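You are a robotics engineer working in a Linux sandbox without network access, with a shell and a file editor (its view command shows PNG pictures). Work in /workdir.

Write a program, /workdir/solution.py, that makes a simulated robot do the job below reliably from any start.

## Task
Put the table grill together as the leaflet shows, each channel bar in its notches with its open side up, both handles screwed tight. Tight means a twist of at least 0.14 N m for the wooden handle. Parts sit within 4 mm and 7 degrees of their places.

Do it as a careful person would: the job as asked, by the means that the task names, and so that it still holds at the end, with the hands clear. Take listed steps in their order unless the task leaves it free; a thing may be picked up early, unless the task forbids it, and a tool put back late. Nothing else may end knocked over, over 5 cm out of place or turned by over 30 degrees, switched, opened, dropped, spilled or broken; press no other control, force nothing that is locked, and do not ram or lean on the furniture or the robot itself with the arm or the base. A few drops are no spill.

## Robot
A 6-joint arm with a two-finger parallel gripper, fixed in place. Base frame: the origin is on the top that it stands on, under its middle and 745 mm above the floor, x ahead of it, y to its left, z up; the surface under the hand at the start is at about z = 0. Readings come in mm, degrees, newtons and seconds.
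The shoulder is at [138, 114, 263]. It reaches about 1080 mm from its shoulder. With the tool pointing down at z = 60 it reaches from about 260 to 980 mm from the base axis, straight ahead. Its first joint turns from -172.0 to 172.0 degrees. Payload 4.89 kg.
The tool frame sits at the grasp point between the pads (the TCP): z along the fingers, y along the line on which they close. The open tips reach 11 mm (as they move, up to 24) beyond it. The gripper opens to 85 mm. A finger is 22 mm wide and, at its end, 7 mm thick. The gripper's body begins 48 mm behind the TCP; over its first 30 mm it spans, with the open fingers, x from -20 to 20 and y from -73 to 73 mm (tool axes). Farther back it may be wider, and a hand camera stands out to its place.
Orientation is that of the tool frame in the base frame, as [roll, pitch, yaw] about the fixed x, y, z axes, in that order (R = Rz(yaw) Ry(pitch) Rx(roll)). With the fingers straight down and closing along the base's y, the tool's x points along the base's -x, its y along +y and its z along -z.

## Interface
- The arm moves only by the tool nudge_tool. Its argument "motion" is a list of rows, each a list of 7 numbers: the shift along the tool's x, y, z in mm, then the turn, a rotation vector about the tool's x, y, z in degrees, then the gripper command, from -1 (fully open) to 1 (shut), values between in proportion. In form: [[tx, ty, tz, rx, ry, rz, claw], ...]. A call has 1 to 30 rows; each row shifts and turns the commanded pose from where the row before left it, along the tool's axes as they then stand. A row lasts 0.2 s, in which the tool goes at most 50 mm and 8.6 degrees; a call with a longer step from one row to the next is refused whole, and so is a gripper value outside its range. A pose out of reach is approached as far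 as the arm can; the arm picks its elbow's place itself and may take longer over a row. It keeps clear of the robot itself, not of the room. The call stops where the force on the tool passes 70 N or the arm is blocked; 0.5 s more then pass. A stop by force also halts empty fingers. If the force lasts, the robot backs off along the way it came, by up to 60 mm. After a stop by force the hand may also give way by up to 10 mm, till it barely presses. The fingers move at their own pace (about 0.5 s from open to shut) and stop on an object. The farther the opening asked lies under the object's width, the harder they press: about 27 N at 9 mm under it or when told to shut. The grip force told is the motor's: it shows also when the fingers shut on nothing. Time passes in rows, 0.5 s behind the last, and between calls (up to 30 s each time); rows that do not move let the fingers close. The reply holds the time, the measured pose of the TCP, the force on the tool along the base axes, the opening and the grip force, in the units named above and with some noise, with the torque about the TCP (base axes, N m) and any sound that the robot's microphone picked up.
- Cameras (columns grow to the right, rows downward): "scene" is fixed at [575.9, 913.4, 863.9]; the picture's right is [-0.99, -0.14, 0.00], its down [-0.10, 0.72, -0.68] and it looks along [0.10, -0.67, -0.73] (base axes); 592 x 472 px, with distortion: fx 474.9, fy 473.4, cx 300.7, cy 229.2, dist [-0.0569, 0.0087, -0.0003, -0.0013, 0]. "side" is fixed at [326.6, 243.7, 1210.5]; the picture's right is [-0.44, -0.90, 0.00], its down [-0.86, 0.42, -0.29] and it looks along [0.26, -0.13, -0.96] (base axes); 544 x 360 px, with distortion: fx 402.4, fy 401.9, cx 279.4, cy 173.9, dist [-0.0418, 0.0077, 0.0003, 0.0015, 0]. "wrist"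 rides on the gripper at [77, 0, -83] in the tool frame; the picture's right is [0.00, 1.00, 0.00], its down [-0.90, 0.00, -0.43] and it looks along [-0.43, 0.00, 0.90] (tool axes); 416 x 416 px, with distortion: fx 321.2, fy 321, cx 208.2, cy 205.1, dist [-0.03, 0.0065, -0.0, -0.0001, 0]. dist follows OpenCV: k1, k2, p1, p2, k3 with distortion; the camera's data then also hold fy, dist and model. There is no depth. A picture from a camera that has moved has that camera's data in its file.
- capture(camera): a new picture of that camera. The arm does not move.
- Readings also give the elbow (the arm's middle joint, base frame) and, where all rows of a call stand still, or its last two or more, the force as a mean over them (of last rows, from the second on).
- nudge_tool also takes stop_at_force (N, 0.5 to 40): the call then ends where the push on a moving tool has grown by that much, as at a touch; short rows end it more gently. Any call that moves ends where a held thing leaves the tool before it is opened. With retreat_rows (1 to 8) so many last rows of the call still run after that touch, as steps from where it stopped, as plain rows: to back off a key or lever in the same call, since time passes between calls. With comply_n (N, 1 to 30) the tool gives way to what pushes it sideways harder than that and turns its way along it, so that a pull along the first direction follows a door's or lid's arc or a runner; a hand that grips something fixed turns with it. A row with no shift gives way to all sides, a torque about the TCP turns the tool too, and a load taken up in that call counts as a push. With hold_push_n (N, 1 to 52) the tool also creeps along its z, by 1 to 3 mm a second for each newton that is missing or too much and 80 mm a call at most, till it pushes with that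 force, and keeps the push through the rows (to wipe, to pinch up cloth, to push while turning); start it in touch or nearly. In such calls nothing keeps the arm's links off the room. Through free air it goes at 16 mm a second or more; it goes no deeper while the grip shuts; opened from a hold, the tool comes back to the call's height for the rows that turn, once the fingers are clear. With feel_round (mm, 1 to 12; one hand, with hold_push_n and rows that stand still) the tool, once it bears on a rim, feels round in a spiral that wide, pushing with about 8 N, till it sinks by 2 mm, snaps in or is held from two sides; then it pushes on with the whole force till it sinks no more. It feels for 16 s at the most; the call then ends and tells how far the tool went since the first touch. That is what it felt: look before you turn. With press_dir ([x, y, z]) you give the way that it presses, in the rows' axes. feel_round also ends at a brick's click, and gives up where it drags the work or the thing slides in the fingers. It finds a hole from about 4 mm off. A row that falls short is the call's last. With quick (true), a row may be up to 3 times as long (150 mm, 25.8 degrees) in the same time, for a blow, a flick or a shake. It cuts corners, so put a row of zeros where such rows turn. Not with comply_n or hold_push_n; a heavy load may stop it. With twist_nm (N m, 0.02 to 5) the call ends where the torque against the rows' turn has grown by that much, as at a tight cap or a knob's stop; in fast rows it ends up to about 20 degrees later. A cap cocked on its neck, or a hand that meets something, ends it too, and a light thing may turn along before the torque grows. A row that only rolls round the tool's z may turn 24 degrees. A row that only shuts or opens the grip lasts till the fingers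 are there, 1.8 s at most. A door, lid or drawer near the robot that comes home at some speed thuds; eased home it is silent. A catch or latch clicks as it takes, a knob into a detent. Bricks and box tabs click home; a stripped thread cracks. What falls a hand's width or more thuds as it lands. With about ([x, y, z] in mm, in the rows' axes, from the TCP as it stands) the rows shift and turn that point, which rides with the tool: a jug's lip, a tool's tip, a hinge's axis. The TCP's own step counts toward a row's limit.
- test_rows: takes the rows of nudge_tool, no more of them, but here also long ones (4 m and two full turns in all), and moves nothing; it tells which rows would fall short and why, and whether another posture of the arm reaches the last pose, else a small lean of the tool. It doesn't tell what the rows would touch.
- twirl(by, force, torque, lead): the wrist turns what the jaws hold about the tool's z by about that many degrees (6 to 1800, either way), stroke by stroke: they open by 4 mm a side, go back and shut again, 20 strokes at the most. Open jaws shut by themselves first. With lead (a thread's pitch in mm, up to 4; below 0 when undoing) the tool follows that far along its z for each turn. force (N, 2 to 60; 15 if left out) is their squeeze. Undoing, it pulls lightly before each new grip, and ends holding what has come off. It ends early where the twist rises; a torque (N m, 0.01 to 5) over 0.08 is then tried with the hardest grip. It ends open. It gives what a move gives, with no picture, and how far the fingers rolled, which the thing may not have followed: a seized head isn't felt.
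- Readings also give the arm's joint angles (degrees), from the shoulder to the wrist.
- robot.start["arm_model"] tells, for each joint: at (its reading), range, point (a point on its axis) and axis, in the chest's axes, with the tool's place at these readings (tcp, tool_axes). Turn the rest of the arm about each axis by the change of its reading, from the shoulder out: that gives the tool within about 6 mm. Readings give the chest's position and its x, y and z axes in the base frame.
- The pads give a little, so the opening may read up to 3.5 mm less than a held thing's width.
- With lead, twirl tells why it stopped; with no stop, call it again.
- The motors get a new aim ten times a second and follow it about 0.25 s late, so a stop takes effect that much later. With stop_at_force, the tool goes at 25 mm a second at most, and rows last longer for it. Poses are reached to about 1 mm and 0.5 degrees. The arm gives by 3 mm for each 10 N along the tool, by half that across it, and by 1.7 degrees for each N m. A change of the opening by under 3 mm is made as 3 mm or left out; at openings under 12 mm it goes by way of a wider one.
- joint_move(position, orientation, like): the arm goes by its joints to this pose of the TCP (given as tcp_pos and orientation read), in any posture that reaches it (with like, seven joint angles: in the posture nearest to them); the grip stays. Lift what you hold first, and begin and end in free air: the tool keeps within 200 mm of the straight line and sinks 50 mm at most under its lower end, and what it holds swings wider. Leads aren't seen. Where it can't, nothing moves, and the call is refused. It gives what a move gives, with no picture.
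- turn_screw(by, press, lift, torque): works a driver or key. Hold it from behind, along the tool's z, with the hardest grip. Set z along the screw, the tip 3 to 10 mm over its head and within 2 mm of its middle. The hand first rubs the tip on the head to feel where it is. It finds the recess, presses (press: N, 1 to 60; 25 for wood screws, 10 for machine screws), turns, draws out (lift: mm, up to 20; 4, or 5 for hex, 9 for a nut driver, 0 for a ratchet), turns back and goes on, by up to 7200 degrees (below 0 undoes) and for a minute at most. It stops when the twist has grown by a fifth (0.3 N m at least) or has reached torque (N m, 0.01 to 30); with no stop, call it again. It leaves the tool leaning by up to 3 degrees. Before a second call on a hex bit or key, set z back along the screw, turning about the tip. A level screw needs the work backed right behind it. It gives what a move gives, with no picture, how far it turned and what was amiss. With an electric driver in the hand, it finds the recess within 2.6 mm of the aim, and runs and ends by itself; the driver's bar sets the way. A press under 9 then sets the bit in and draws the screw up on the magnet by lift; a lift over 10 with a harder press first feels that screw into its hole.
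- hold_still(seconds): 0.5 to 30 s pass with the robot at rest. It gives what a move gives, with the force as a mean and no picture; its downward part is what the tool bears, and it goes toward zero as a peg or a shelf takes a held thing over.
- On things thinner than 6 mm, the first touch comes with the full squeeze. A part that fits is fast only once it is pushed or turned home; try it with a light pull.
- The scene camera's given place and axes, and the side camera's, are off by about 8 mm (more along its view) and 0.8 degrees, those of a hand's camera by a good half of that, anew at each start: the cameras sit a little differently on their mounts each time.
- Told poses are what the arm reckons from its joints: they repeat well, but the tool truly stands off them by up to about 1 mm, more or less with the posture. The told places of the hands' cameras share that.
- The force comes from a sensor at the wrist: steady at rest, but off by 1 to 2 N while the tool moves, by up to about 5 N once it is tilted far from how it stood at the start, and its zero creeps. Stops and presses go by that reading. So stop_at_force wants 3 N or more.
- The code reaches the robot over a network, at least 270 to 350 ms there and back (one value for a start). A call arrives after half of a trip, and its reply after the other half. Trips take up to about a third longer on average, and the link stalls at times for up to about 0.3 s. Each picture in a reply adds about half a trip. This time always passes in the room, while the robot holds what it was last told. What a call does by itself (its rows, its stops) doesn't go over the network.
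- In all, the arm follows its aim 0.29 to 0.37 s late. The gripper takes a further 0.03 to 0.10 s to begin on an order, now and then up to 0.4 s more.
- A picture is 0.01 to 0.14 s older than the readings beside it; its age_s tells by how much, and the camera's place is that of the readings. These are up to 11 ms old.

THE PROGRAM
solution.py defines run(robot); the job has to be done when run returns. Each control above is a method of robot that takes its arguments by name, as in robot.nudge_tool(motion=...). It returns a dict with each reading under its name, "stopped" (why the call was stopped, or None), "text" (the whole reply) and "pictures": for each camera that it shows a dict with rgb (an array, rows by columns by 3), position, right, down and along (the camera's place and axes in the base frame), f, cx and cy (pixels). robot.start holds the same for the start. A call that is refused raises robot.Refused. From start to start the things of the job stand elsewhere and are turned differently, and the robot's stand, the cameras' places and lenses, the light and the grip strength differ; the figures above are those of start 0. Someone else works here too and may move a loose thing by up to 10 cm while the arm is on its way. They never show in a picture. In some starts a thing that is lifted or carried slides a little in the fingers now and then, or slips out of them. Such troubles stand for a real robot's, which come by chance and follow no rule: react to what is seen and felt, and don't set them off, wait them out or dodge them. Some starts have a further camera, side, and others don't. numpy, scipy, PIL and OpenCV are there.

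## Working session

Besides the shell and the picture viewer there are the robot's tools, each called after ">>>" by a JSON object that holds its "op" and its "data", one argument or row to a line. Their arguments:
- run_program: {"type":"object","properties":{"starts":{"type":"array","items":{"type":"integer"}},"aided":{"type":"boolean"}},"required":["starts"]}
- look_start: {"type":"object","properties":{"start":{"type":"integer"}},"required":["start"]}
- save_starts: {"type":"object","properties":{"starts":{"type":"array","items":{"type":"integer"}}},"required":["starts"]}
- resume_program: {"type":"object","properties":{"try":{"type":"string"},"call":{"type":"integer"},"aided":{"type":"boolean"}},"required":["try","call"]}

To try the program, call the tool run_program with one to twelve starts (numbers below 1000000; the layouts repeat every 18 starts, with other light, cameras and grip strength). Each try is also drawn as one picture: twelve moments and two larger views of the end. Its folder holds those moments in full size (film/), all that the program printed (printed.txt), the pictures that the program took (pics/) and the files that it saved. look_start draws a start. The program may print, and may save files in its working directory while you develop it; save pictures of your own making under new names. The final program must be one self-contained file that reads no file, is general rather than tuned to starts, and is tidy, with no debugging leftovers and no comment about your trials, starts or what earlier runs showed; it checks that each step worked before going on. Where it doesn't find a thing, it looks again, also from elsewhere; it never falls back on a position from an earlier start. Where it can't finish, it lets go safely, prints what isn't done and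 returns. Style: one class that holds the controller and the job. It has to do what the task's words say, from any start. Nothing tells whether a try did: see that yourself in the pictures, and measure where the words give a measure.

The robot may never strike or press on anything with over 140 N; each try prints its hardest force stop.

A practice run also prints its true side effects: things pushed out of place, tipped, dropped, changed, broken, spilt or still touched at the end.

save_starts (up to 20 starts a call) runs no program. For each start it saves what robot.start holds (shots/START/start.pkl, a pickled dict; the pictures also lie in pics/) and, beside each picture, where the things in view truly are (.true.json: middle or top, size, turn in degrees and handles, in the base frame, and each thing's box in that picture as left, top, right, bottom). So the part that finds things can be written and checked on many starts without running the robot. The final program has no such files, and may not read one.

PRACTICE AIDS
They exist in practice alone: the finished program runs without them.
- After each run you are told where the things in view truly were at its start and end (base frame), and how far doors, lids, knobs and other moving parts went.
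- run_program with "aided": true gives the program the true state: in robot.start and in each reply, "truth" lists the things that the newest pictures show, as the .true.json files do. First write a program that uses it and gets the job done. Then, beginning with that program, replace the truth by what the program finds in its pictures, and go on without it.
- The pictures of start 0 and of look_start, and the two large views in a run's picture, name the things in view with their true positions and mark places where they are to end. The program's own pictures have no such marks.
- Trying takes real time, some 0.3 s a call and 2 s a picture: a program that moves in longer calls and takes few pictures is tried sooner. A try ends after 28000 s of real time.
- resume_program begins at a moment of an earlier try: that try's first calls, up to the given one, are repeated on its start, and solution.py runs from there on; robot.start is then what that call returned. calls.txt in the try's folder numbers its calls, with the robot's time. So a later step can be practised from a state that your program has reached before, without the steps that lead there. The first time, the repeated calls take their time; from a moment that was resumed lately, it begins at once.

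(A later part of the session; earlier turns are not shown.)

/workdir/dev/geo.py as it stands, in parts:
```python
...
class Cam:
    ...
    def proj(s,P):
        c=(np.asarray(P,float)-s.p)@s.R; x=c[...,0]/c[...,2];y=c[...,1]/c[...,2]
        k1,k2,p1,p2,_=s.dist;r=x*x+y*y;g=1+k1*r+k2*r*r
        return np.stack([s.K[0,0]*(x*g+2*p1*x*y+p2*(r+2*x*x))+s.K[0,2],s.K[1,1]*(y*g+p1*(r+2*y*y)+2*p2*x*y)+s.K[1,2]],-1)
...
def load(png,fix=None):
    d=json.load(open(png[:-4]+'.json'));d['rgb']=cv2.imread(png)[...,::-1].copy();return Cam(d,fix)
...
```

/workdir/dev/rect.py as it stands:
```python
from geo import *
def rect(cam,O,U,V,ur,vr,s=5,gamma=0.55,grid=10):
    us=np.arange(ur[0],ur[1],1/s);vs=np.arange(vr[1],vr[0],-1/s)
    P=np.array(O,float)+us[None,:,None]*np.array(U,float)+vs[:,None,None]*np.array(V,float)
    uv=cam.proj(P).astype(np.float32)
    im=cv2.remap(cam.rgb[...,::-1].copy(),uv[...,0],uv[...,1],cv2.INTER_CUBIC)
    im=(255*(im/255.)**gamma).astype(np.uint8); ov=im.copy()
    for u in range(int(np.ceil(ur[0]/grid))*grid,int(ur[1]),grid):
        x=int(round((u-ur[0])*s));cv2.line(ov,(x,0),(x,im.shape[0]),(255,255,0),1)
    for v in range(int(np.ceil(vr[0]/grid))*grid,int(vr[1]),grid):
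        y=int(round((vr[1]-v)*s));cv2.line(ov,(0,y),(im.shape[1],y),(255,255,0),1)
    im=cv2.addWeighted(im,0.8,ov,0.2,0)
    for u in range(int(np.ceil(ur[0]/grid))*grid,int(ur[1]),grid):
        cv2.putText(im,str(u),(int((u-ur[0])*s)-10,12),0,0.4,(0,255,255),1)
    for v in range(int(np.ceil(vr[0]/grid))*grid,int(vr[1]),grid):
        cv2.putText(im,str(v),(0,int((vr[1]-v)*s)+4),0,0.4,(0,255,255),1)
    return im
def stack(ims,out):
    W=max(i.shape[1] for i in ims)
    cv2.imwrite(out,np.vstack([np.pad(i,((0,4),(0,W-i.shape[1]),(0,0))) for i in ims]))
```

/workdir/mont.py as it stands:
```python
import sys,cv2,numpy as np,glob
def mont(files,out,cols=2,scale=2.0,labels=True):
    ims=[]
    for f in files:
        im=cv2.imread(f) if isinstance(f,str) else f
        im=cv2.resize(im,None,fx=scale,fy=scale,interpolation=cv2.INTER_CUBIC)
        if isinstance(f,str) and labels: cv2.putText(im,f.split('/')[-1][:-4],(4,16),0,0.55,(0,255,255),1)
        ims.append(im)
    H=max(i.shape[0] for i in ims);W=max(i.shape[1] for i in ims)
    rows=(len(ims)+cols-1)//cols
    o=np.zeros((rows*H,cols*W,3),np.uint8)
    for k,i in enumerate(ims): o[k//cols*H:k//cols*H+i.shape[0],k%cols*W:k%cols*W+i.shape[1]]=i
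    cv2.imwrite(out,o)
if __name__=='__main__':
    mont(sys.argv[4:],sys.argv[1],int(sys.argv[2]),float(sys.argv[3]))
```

```bash
cd /workdir; ls runs/00[4-7]_start1/pics/*.png | tr '\n' ' '; python3 mont.py v/m.png 7 0.66 runs/004_start1/pics/*wrist.png runs/005_start1/pics/0[0-9][1-9]*wrist.png runs/006_start1/pics/*wrist.png; cat dev/e3.py
```

```text
runs/004_start1/pics/000_scene.png runs/004_start1/pics/000_side.png runs/004_start1/pics/000_wrist.png runs/004_start1/pics/005_wrist.png runs/004_start1/pics/010_wrist.png runs/004_start1/pics/014_wrist.png runs/004_start1/pics/020_wrist.png runs/004_start1/pics/025_wrist.png runs/004_start1/pics/030_wrist.png runs/004_start1/pics/034_wrist.png runs/004_start1/pics/039_wrist.png runs/004_start1/pics/044_wrist.png runs/004_start1/pics/049_wrist.png runs/004_start1/pics/054_wrist.png runs/004_start1/pics/060_wrist.png runs/004_start1/pics/065_wrist.png runs/004_start1/pics/070_wrist.png runs/005_start1/pics/000_scene.png runs/005_start1/pics/000_side.png runs/005_start1/pics/000_wrist.png runs/005_start1/pics/015_wrist.png runs/005_start1/pics/017_wrist.png runs/005_start1/pics/019_wrist.png runs/005_start1/pics/023_wrist.png runs/005_start1/pics/025_wrist.png runs/005_start1/pics/028_wrist.png runs/005_start1/pics/033_wrist.png runs/005_start1/pics/035_wrist.png runs/005_start1/pics/037_wrist.png runs/005_start1/pics/040_wrist.png runs/005_start1/pics/042_wrist.png runs/006_start1/pics/000_scene.png runs/006_start1/pics/000_side.png runs/006_start1/pics/000_wrist.png runs/006_start1/pics/004_wrist.png runs/006_start1/pics/009_wrist.png runs/006_start1/pics/014_wrist.png runs/006_start1/pics/019_wrist.png runs/006_start1/pics/024_wrist.png runs/006_start1/pics/029_wrist.png runs/006_start1/pics/034_wrist.png runs/006_start1/pics/039_wrist.png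 runs/006_start1/pics/044_wrist.png runs/006_start1/pics/049_wrist.png runs/006_start1/pics/054_wrist.png runs/006_start1/pics/060_wrist.png runs/007_start1/pics/000_scene.png runs/007_start1/pics/000_side.png runs/007_start1/pics/000_wrist.png runs/007_start1/pics/044_wrist.png runs/007_start1/pics/048_wrist.png runs/007_start1/pics/054_wrist.png runs/007_start1/pics/059_wrist.png runs/007_start1/pics/063_wrist.png runs/007_start1/pics/067_wrist.png runs/007_start1/pics/072_wrist.png runs/007_start1/pics/075_wrist.png runs/007_start1/pics/082_wrist.png def run(robot):
    x=X(robot)
    def show(tag,r=None):
        r=r or x.last
        print(tag,{k:r[k] for k in r if k not in('text','truth','pictures','elbow','chest position','chest axes')})
    # dead reckoning test
    p,R=x.pose()
    for tgt,az in (([500,-200,250],-30),([600,-100,200],20),([450,-250,300],-60),([560,-60,120],0),([560,-60,120],0),([561,-60,120],0),([561,-60.5,120],0),([561,-60.5,120],0.3),([561,-60.5,119],0.3)):
        tgt=np.array(tgt,float);Rt=down(az)
        x.last=robot.nudge_tool(motion=x.rows(p,R,tgt,Rt)); p,R=tgt,Rt
        q,Q=x.pose();print('dr',np.round(q-p,1),np.round(np.degrees(Rot.from_matrix(Q@R.T).as_rotvec()),2),end=' ')
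        x.last=robot.hold_still(seconds=0.5)
        q,Q=x.pose();print('still',np.round(q-p,1),np.round(np.degrees(Rot.from_matrix(Q@R.T).as_rotvec()),2))
    for w in (85,50,30,4):
        x.move([560,-60,32],down(0)); x.grip(w,1)
        x.move([560,-60,5],step=2,stop_at_force=4); show(f'touch{w}')
    x.move([560,-60,150],down(0)); x.grip(48,1)
    # handle: tool points towards the ferrule, camera low by 30
    c=np.array([474,-166,14.]);a=np.array([np.cos(np.radians(13)),np.sin(np.radians(13)),0])
    R=down(13,30); g=c-7*a
    p=g-R[:,2]*11.5
    x.via(p-R[:,2]*50,R,150); x.snap('pre')
    x.move(p,R,step=10,stop_at_force=8); x.grip(0,1); x.snap('held')
    x.move(p+[0,0,120]); 
    H=np.array([np.cross([0,0,1],-a)*0+[0,0,1.],np.cross(-a,[0,0,1.]),-a]).T
    R2=down(150,-60); g2=np.array([600,-40,34.]); p2=g2-R2[:,2]*11.5
    print('axis after',R2@R.T@(-a))
    x.move([520,-120,200],down(80,0))
    x.move(p2+[0,0,100],R2); x.move(p2+[0,0,10]); x.snap('stand')
    x.move(p2-[0,0,5],step=2,stop_at_force=4); show('stood')
    x.grip(50,1); x.move(x.pose()[0]-R2[:,2]*50,step=15); x.snap('left')
    x.move([600,-40,150],down(60)); x.move([600,-40,85],down(0)); x.snap('top')
    x.move([600,-40,44],step=10,stop_at_force=8); x.grip(0,1); x.snap('held2')
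    x.via(np.array([578,-343,75+44+10.]),down(0),180); x.snap('over')
    x.move([578,-343,100],step=1,stop_at_force=4); show('onstud'); x.snap('on')
    x.last=robot.nudge_tool(motion=[[0,0,0,0,0,0,1]]*5,hold_push_n=8,feel_round=3); show('feel')
    x.save()
    for i in range(3):
        x.last=robot.twirl(by=720,force=15,torque=0.25,lead=1.25); show('twirl'); print(x.last['text'][:400])
        if x.last['stopped']: break
    x.snap('end'); x.claw=-1
    x.move(x.pose()[0]+[0,0,100])
    x.save()
```

View /workdir/v/m.png

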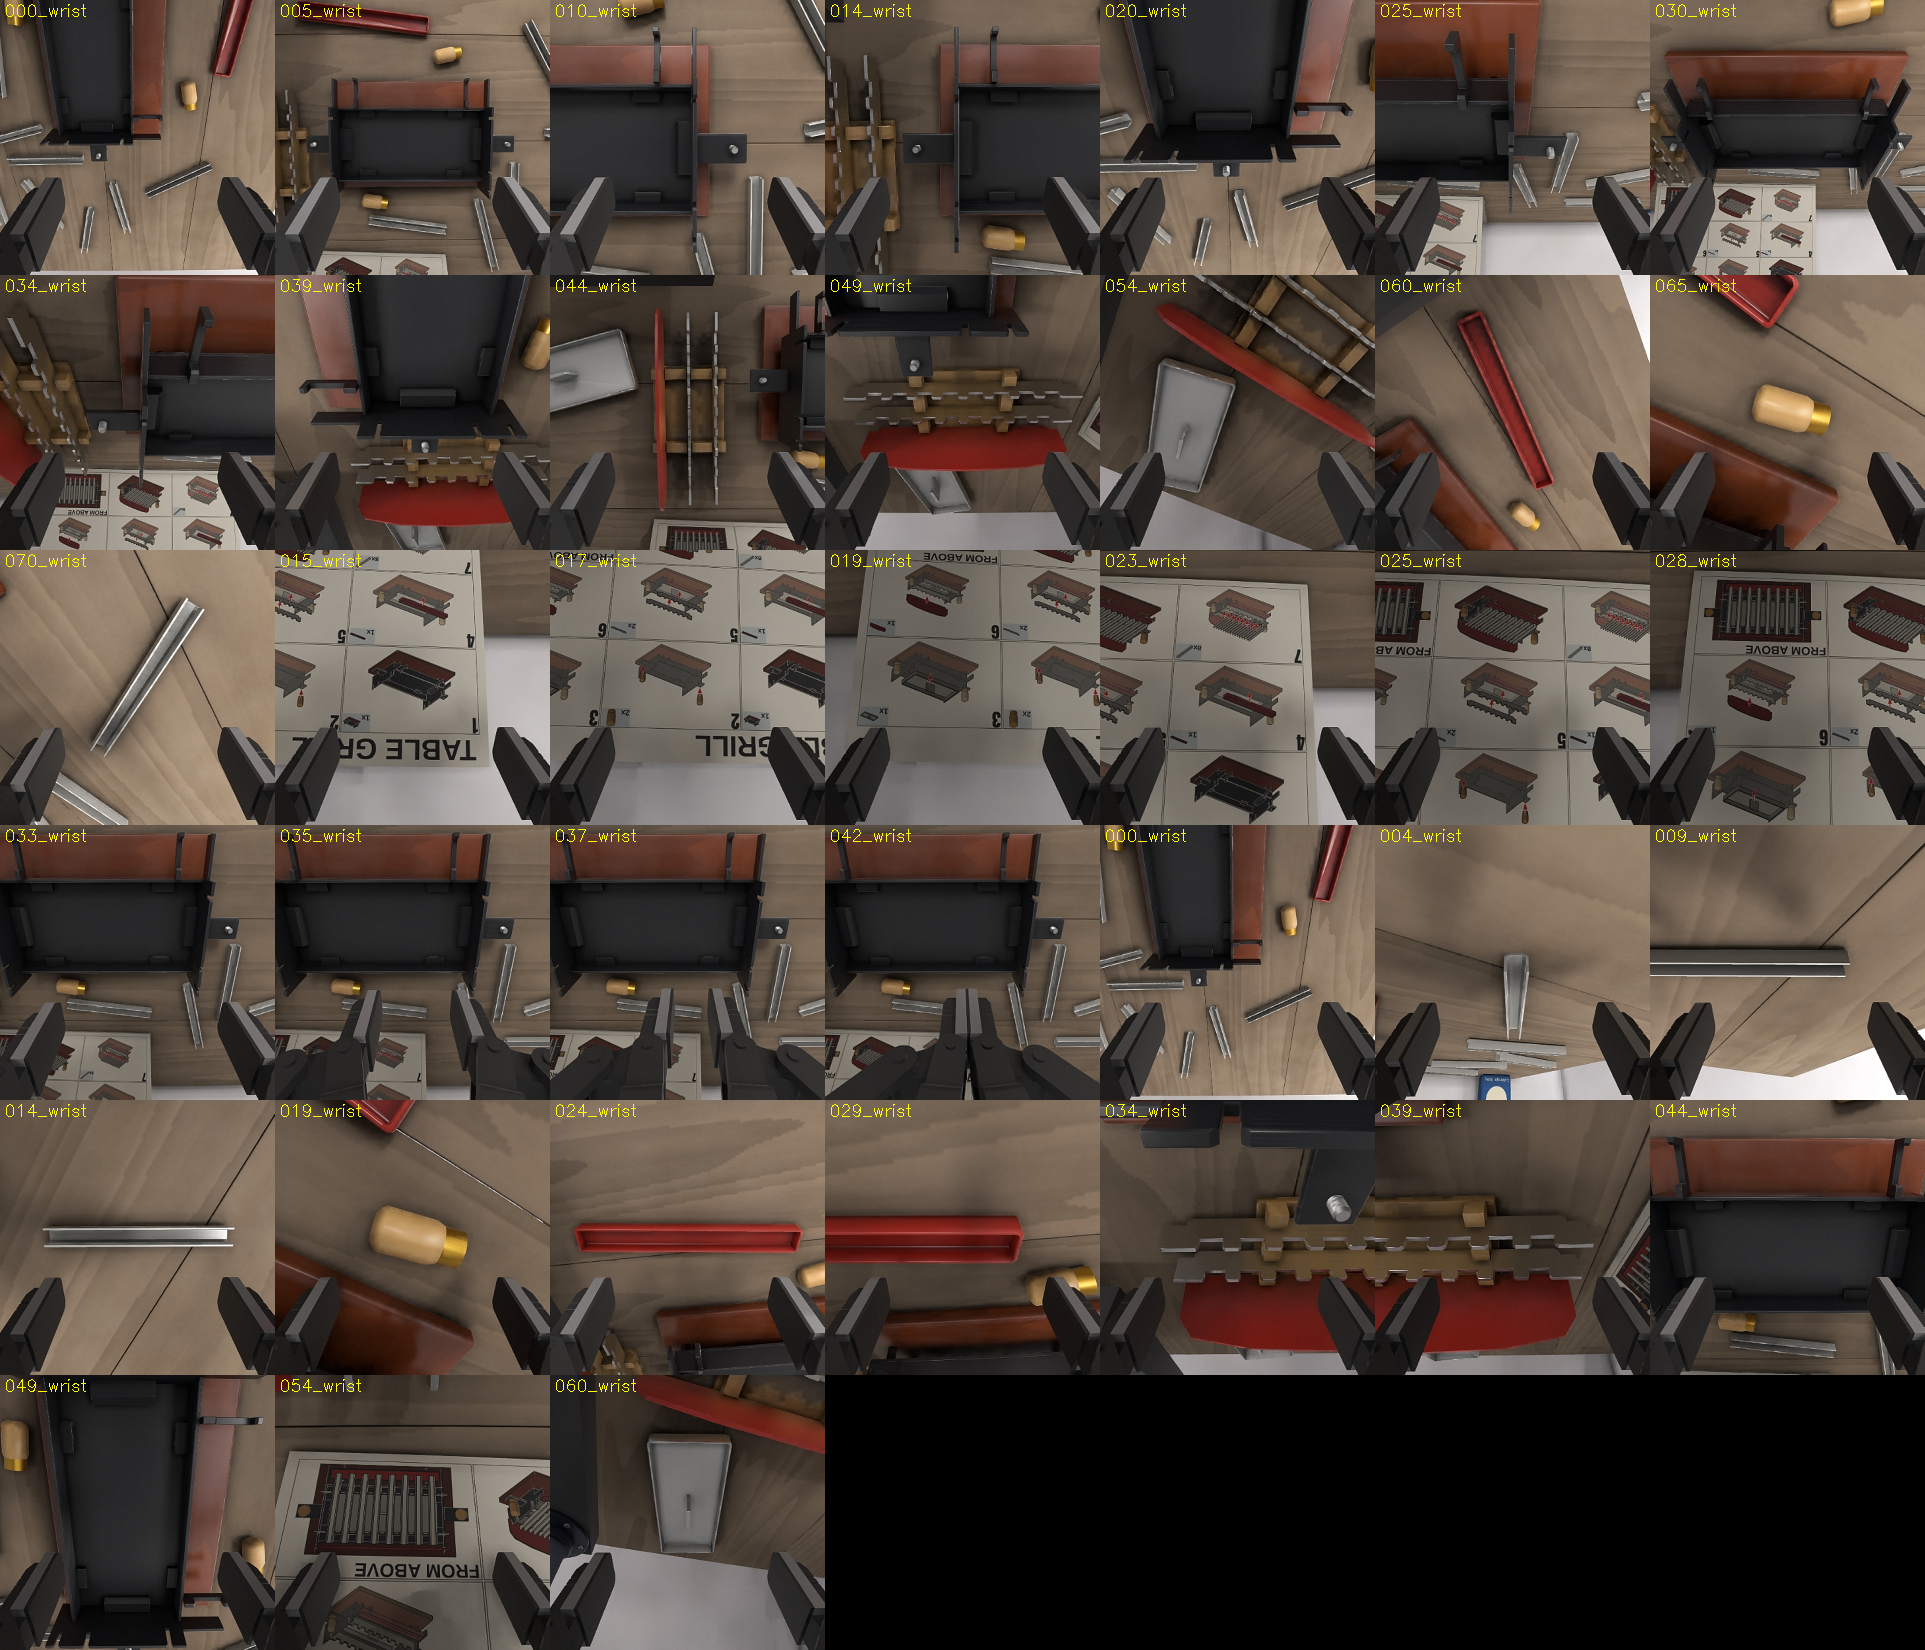

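```bash
mkdir -p /workdir/src; cd /workdir; cat > src/a_head.py <<'E'
"""Puts the table grill together in the leaflet's order.

The parts are found by colour and placed by fitting their edges in the hand camera's pictures.
Lengths are in mm and angles in degrees. A pose is a 4 x 4 matrix in the base frame. A part's own
frame has its origin under its middle, x along its length and z up.
"""

from functools import lru_cache
from itertools import product
from types import SimpleNamespace

import cv2
import numpy as np
from scipy.spatial.transform import Rotation


def frame(x=0.0, y=0.0, z=0.0, rx=0.0, ry=0.0, rz=0.0):
    """The pose with this position and this roll, pitch and yaw."""
    pose = np.eye(4)
    pose[:3, :3] = Rotation.from_euler("xyz", [rx, ry, rz], degrees=True).as_matrix()
    pose[:3, 3] = x, y, z
    return pose


def from_steps(step):
    """The pose that a shift and a rotation vector (six numbers) lead to."""
    pose = frame(*step[:3])
    pose[:3, :3] = Rotation.from_rotvec(step[3:6], degrees=True).as_matrix()
    return pose


def steps(start, end):
    """The shift and the rotation vector from one pose to another, in the first one's axes."""
    change = inv(start) @ end
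    return np.r_[change[:3, 3], Rotation.from_matrix(change[:3, :3]).as_rotvec(degrees=True)]


def apply(pose, points):
    """Points given in a pose's frame, in the frame that the pose is given in."""
    return points @ np.swapaxes(pose[..., :3, :3], -1, -2) + pose[..., None, :3, 3]


def raised(pose, height):
    return frame(z=height) @ pose


def heading(pose):
    return np.degrees(np.arctan2(pose[1, 0], pose[0, 0]))


def pairs(*boxes, axis=0):
    """Each box (x0, x1, y0, y1, z0, z1) together with its mirror image."""
    result = []
    for box in boxes:
        image = list(box)
        image[2 * axis], image[2 * axis + 1] = -box[2 * axis + 1], -box[2 * axis]
        result += [box, tuple(image)]
    return result


def tray(length, width, wall, floor, height):
    x, y = length / 2, width / 2
    return [(-x, x, -y, y, 0, floor), *pairs((x - wall, x, -y, y, 0, height)),
            *pairs((-x, x, y - wall, y, 0, height), axis=1)]


inv = np.linalg.inv
norm = np.linalg.norm

# The shapes of the things, as unions of boxes.
SHAPES = {
    "firebox": [
        (-160, 160, -110, 110, 0, 17.5), (-134, 134, -54, 84, 32, 36),
        (-134, 134, -54, -50, 32, 68), (-134, 134, 80, 84, 32, 68),
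        *pairs((134, 138, -54, 84, 17.5, 78.5), (134, 138, -104, -54, 62, 80),
               (134, 138, -54, -37.6, 78.5, 101), (134, 138, -32.4, 57.4, 78.5, 101),
               (134, 138, 57.4, 105.5, 70, 83), (134, 138, 62.6, 91.4, 83, 101),
               (134, 138, 96.6, 105.5, 83, 101), (138, 194, -3, 29, 61, 65),
               (97, 103, -106, -54, 61, 67.5), (97, 103, -106, -100, 67.5, 77.5),
               (97, 103, -66, -60, 67.5, 77.5))],
    "rack": [(-70, 70, -54, 54, 0, 9),
             *pairs(*[(54, 66, y, y + w, 9, 22) for y, w in ((-54, 9), (-39, 36), (3, 36), (45, 9))])],
    "handle": [(-27, 13, -14, 14, 0, 28), (13, 27, -11.5, 11.5, 2.5, 25.5)],
    "pan": [*tray(230, 100, 2, 2, 20), (-18, 18, -2.5, 2.5, 2, 42)],
    "gutter": tray(267, 32, 3, 3, 18),
    "rail": [(-133.3, 133.3, -2, 2, 0, 7), (-149, 149, -2, 2, 7, 24),
             *[(x - 6.85, x + 6.85, -2, 2, 24, 34) for x in range(-128, 129, 32)]],
    "shield": [(-133.3, 133.3, -2, 2, 0, 7), (-149, 149, -2, 2, 7, 50), (-80, 80, -2, 2, 50, 80)],
    "bar": [(-85, 85, -6.8, 6.8, 0, 1.7), *pairs((-85, 85, 6.8, 8.5, 1.7, 16), axis=1)],
}
SHAPES = {kind: np.array(boxes, float) for kind, boxes in SHAPES.items()}


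def distance_to(boxes, points):
    """The signed distance of points from a union of boxes."""
    excess = np.maximum(boxes[:, 0::2] - points[..., None, :], points[..., None, :] - boxes[:, 1::2])
    return (norm(np.maximum(excess, 0), axis=-1) + np.minimum(excess.max(-1), 0)).min(-1)


def corners(box):
    return np.array(list(product(box[0:2], box[2:4], box[4:6])), float)


@lru_cache(None)
def edges(kind, spacing=4.0):
    """Points on the creases of a shape, and the creases' directions there."""
    boxes, points, directions = SHAPES[kind], [], []
    for box, along in product(boxes, range(3)):
        first, second = (axis for axis in range(3) if axis != along)
        low, high = box[2 * along: 2 * along + 2]
        count = int(np.ceil((high - low) / spacing))
        for a, b in product(box[2 * first: 2 * first + 2], box[2 * second: 2 * second + 2]):
            line = np.zeros((count, 3))
            line[:, along] = low + (np.arange(count) + 0.5) * (high - low) / count
            line[:, first], line[:, second] = a, b
            around = [0.1 * (i * np.eye(3)[first] + j * np.eye(3)[second])
                      for i, j in product((-1, 1), repeat=2)]
            filled = sum(distance_to(boxes, line + side) < 0 for side in around)
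            points.append(line[filled % 2 == 1])
            directions.append(np.tile(np.eye(3)[along], (len(points[-1]), 1)))
    return np.vstack(points), np.vstack(directions)


def hidden_by(boxes, eye, points):
    """Which points lie behind one of the boxes as seen from the eye."""
    rays = (points - eye)[:, None, :] + 1e-9
    near, far = (boxes[:, 0::2] + 0.25 - eye) / rays, (boxes[:, 1::2] - 0.25 - eye) / rays
    enter, leave = np.minimum(near, far).max(-1), np.maximum(near, far).min(-1)
    return ((enter < leave) & (enter < 1) & (leave > 0)).any(-1)
E
cat > dev/ov.py <<'E'
import sys; sys.path.insert(0,'dev'); sys.path.insert(0,'src')
from geo import load
from a_head import *
def overlay(c,things,s=3,gamma=0.55,crop=None):
    im=cv2.resize(c.rgb[...,::-1],None,fx=s,fy=s,interpolation=cv2.INTER_CUBIC); im=(255*(im/255.)**gamma).astype(np.uint8)
    for k,T in things:
        P,D=edges(k,2.5); W=apply(T,P); vis=np.ones(len(P),bool)
        for k2,T2 in things: vis&=~hidden_by(SHAPES[k2],apply(inv(T2),c.p[None])[0],apply(inv(T2),W))
        vis&=((W-c.p)@c.R[:,2])>10
        for u,v in (c.proj(W[vis])+0.5)*s-0.5:
            if 0<=u<im.shape[1]-1 and 0<=v<im.shape[0]-1: im[int(round(v)),int(round(u))]=(0,255,0); im[int(round(v))+1,int(round(u))]=(0,255,0)
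    if crop: im=im[crop[2]*s:crop[3]*s,crop[0]*s:crop[1]*s]
    return im
T1=[('firebox',frame(400,-330,0,rz=180)),('pan',frame(-88,-335,rz=-165)),('gutter',frame(304,-92,rz=-7)),('rail',frame(162,-390,9,rz=-89)),('rail',frame(120,-390,9,rz=-89)),('shield',frame(78,-391,9,rz=-89)),('rack',frame(120,-390.3,rz=91))]
if __name__=='__main__':
    fix=np.load('dev/fix1.npy')
    ims=[overlay(load(f'runs/{f[:3]}_start1/pics/{f[4:]}_wrist.png',fix),T1,s=2.3 if 0 else 2) for f in sys.argv[1:]]
    cv2.imwrite('v/m.png',np.vstack([np.hstack(ims[i:i+2]) for i in range(0,len(ims),2)]))
E
python3 dev/ov.py 004/005 004/030 004/010 004/039
```

```text
Traceback (most recent call last):
  File "/workdir/dev/ov.py", line 17, in <module>
    ims=[overlay(load(f'runs/{f[:3]}_start1/pics/{f[4:]}_wrist.png',fix),T1,s=2.3 if 0 else 2) for f in sys.argv[1:]]
         ~~~~~~~^^^^^^^^^^^^^^^^^^^^^^^^^^^^^^^^^^^^^^^^^^^^^^^^^^^^^^^^^^^^^^^^^^^^^^^^^^^^^^
  File "/workdir/dev/ov.py", line 11, in overlay
    if 0<=u<im.shape[1]-1 and 0<=v<im.shape[0]-1: im[int(round(v)),int(round(u))]=(0,255,0); im[int(round(v))+1,int(round(u))]=(0,255,0)
                                                                                             ~~^^^^^^^^^^^^^^^^^^^^^^^^^^^^^^^
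IndexError: index 832 is out of bounds for axis 0 with size 832
```

View /workdir/v/m.png

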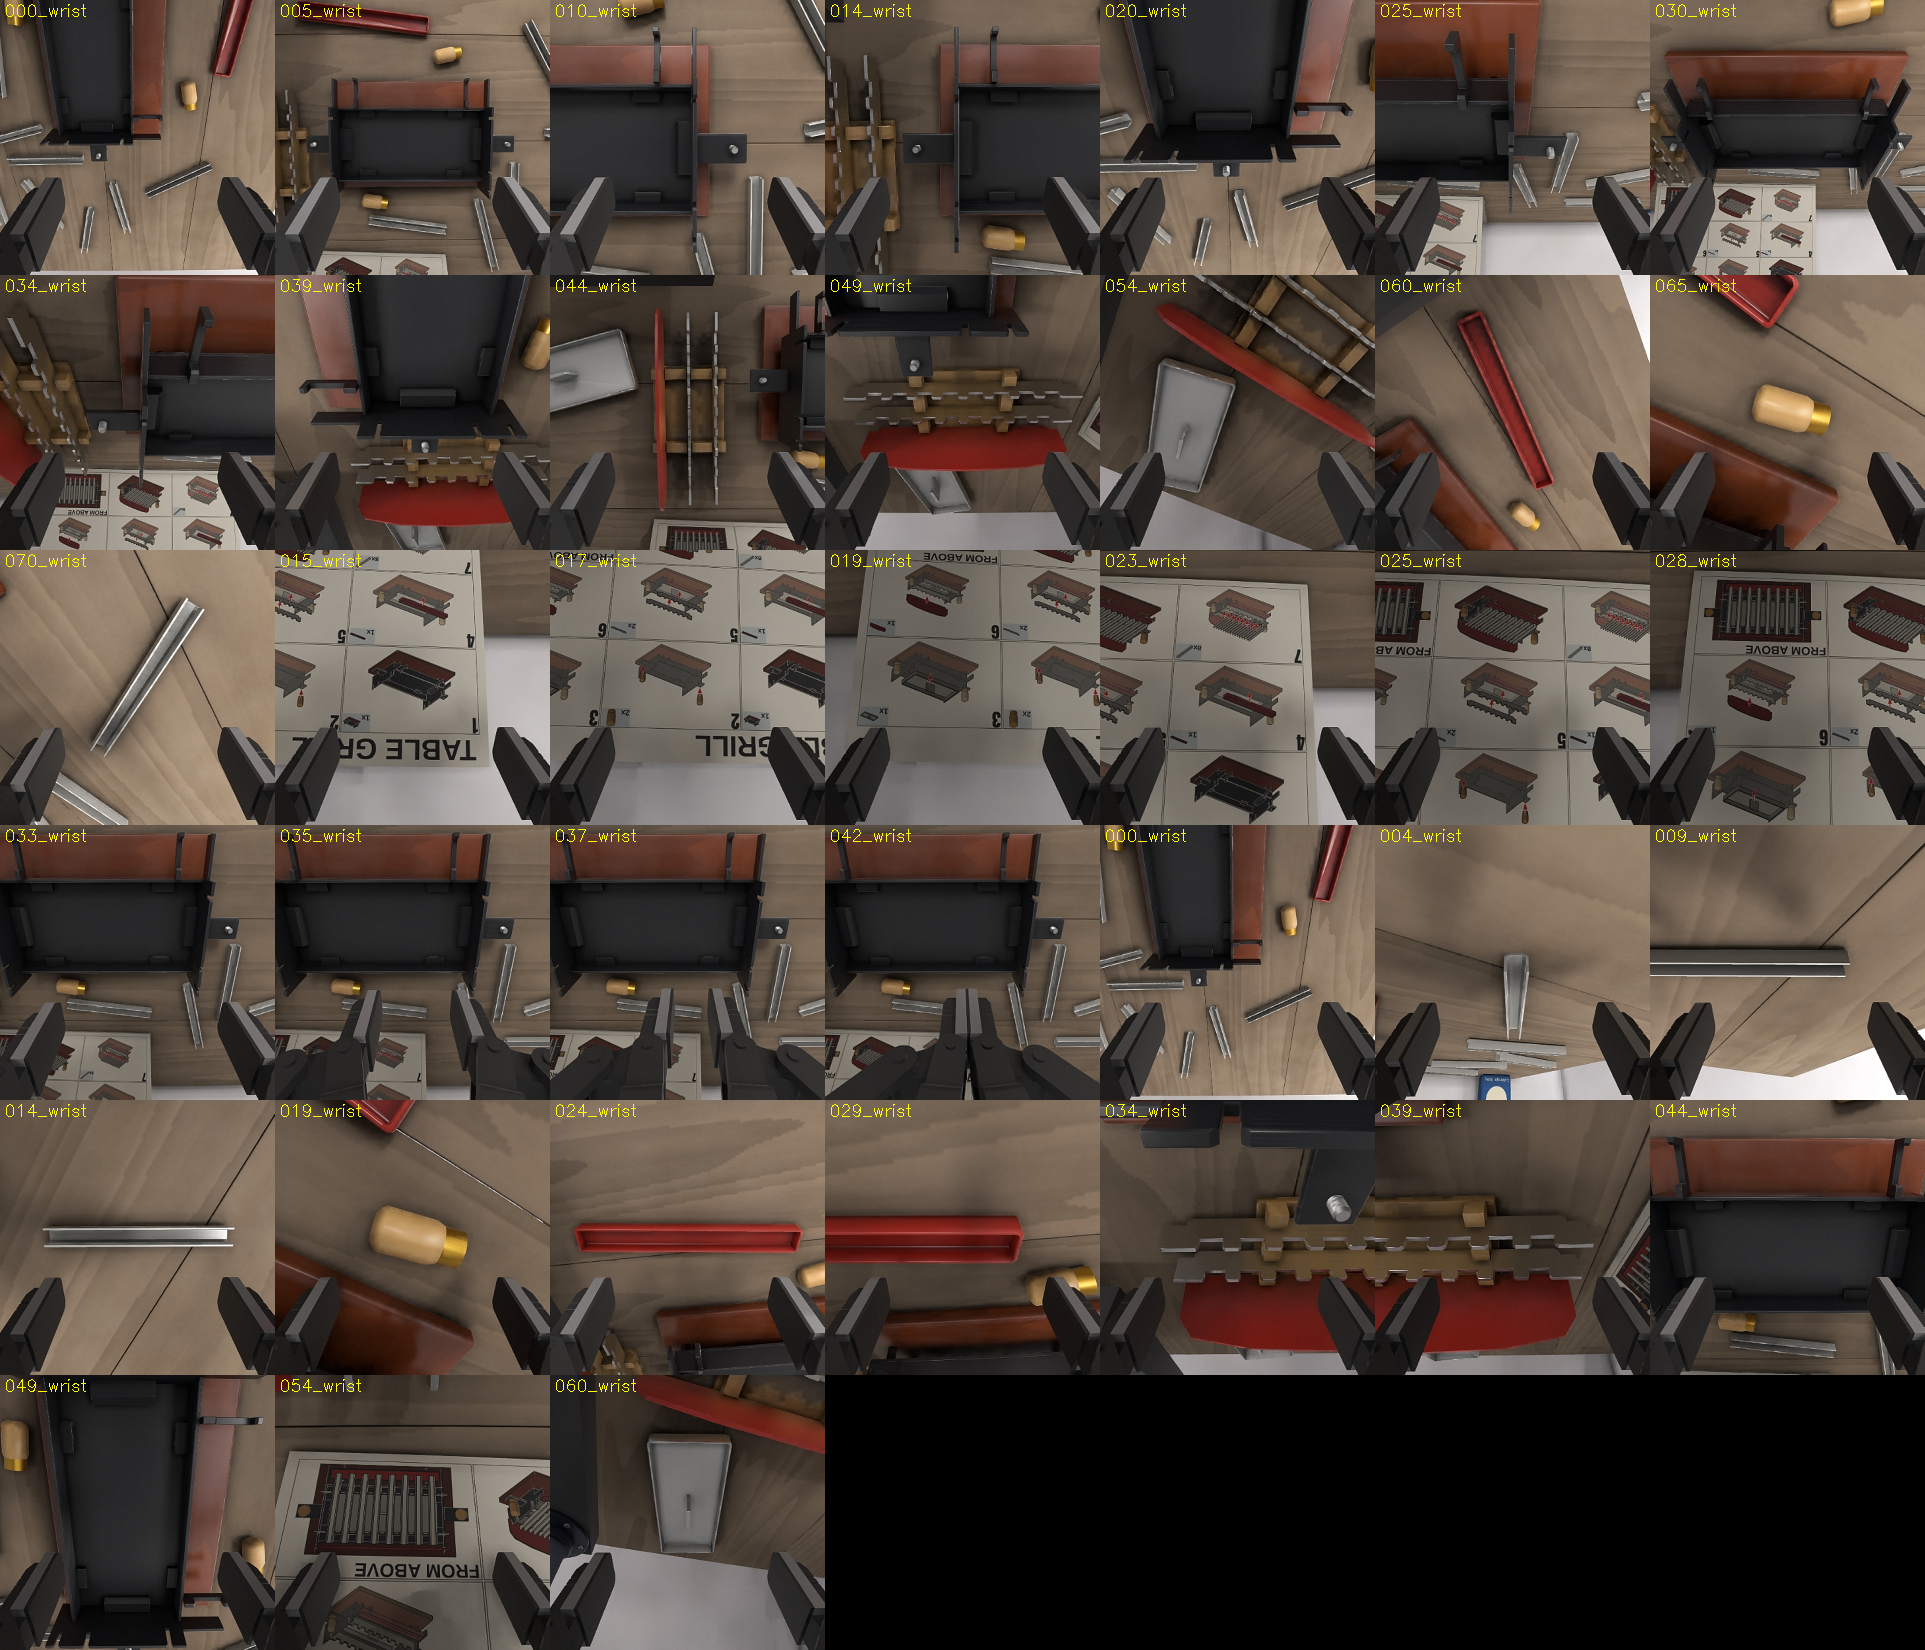

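```bash
cd /workdir; sed -i 's/im.shape\[0\]-1:/im.shape[0]-2:/' dev/ov.py; python3 dev/ov.py 004/005 004/030 004/010 004/039
```

```text
(no output)
```

View /workdir/v/m.png

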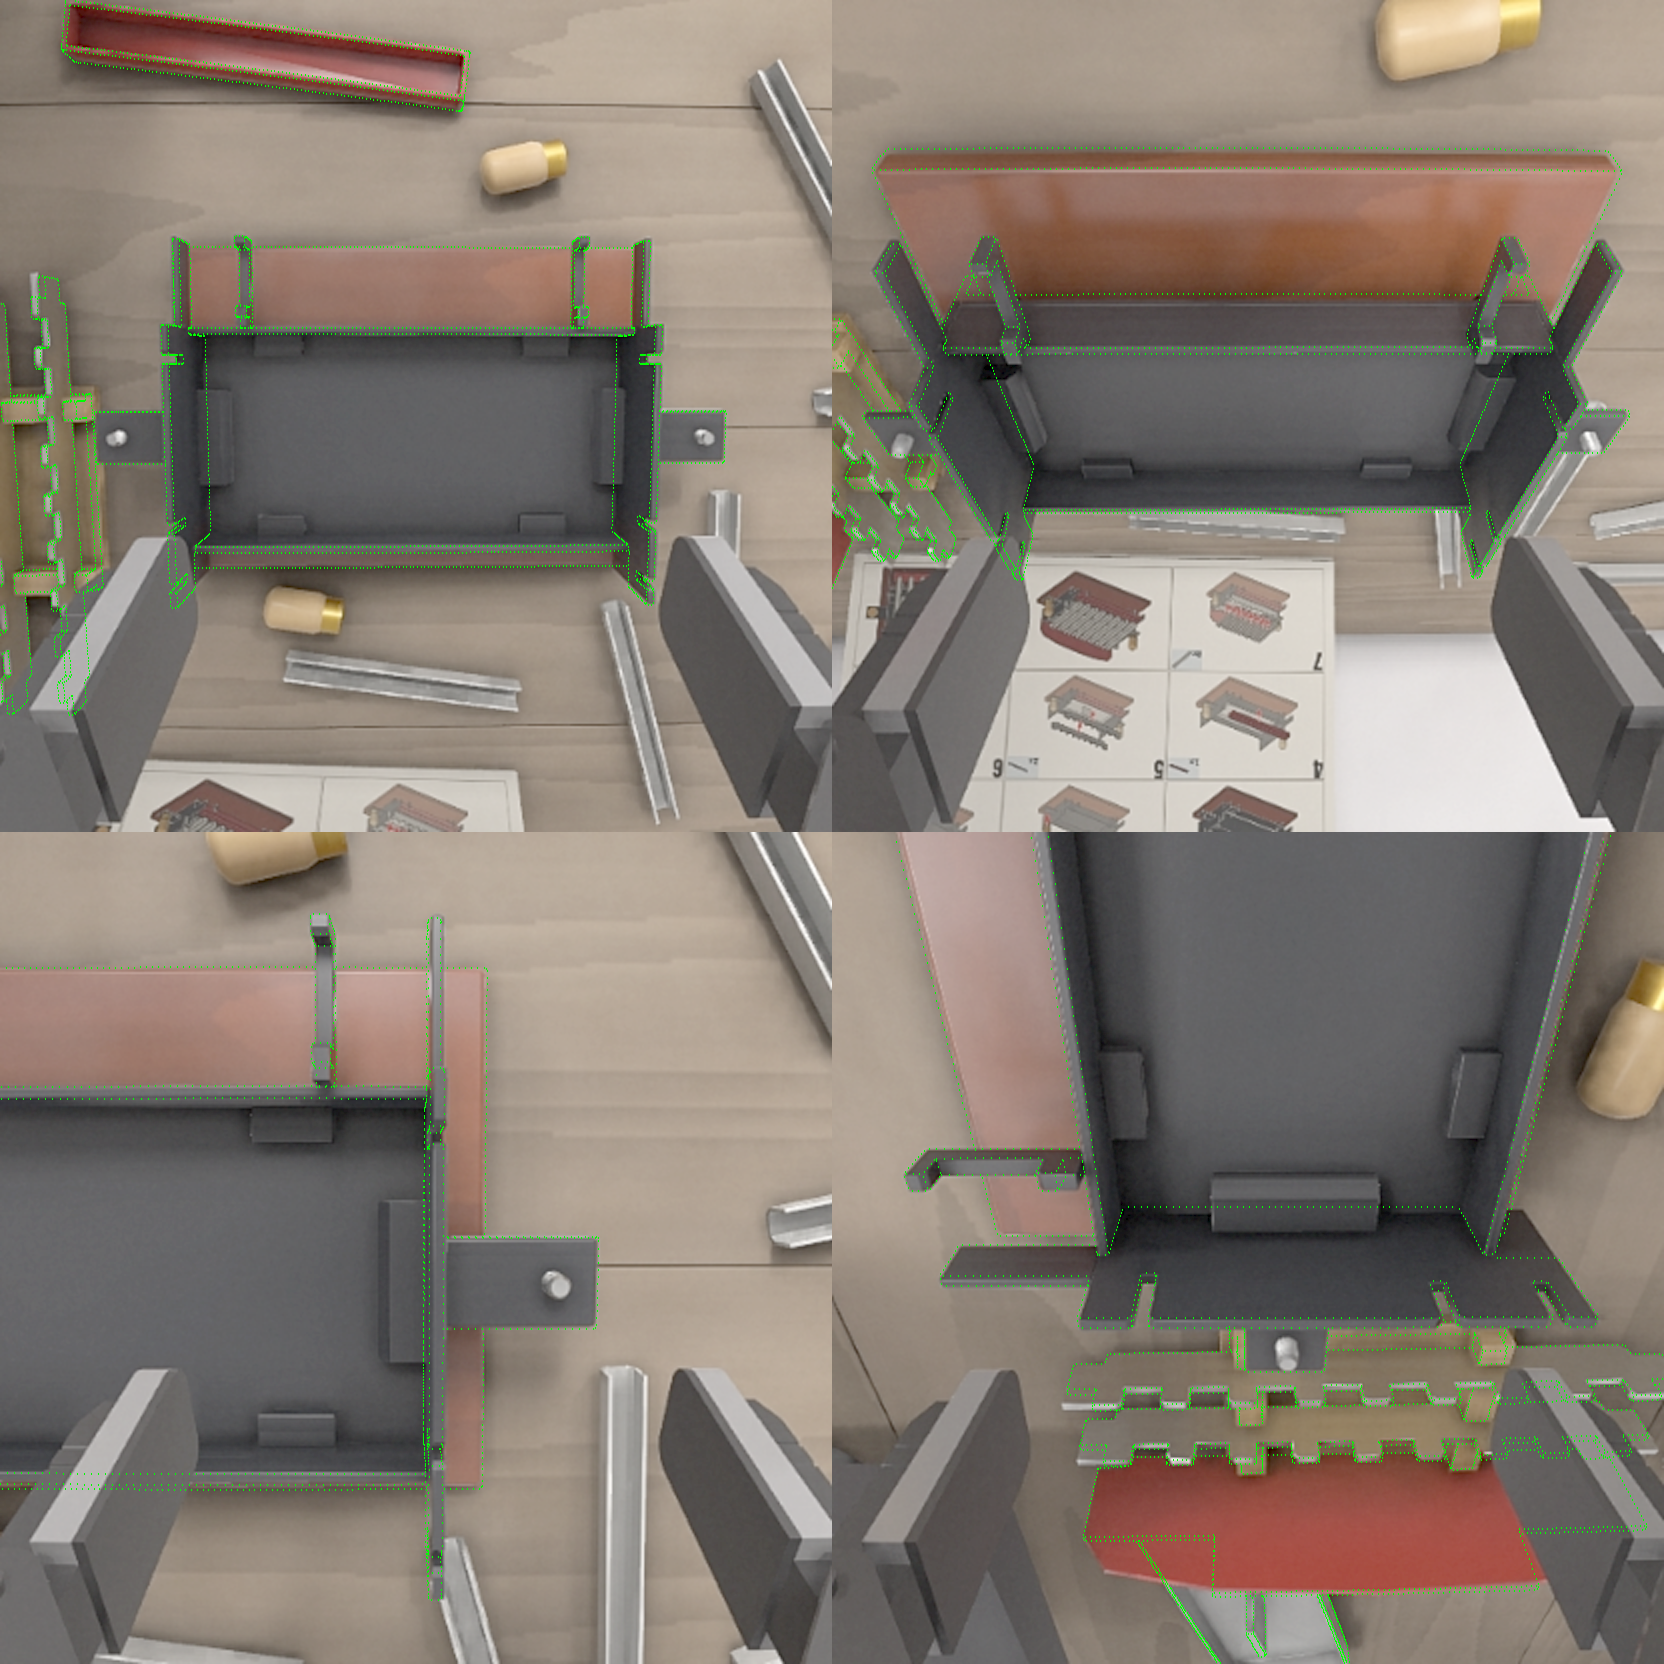

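```bash
cd /workdir; python3 - <<'E'
import sys; sys.path.insert(0,'dev')
from rect import *
fix=np.load('dev/fix1.npy')
L=lambda f:load(f'runs/{f[:3]}_start1/pics/{f[4:]}_wrist.png',fix)
U=[np.cos(np.radians(-89)),np.sin(np.radians(-89)),0]
ims=[rect(L('006/034'),[164,-390,9],U,[0,0,1],(-160,160),(-10,45),s=5.5),
rect(L('004/049'),[80,-391,9],U,[0,0,1],(-160,160),(-5,90),s=5.5),
rect(L('006/039'),[80,-391,9],U,[0,0,1],(-160,160),(20,90),s=5.5),
np.hstack([rect(L('004/039'),[266,-330,0],[0,-1,0],[0,0,1],(-40,120),(20,110),s=5.5),rect(L('006/049'),[534,-330,0],[0,-1,0],[0,0,1],(-40,120),(20,110),s=5.5)])]
stack(ims,'v/m.png')
E
```

```text
(no output)
```

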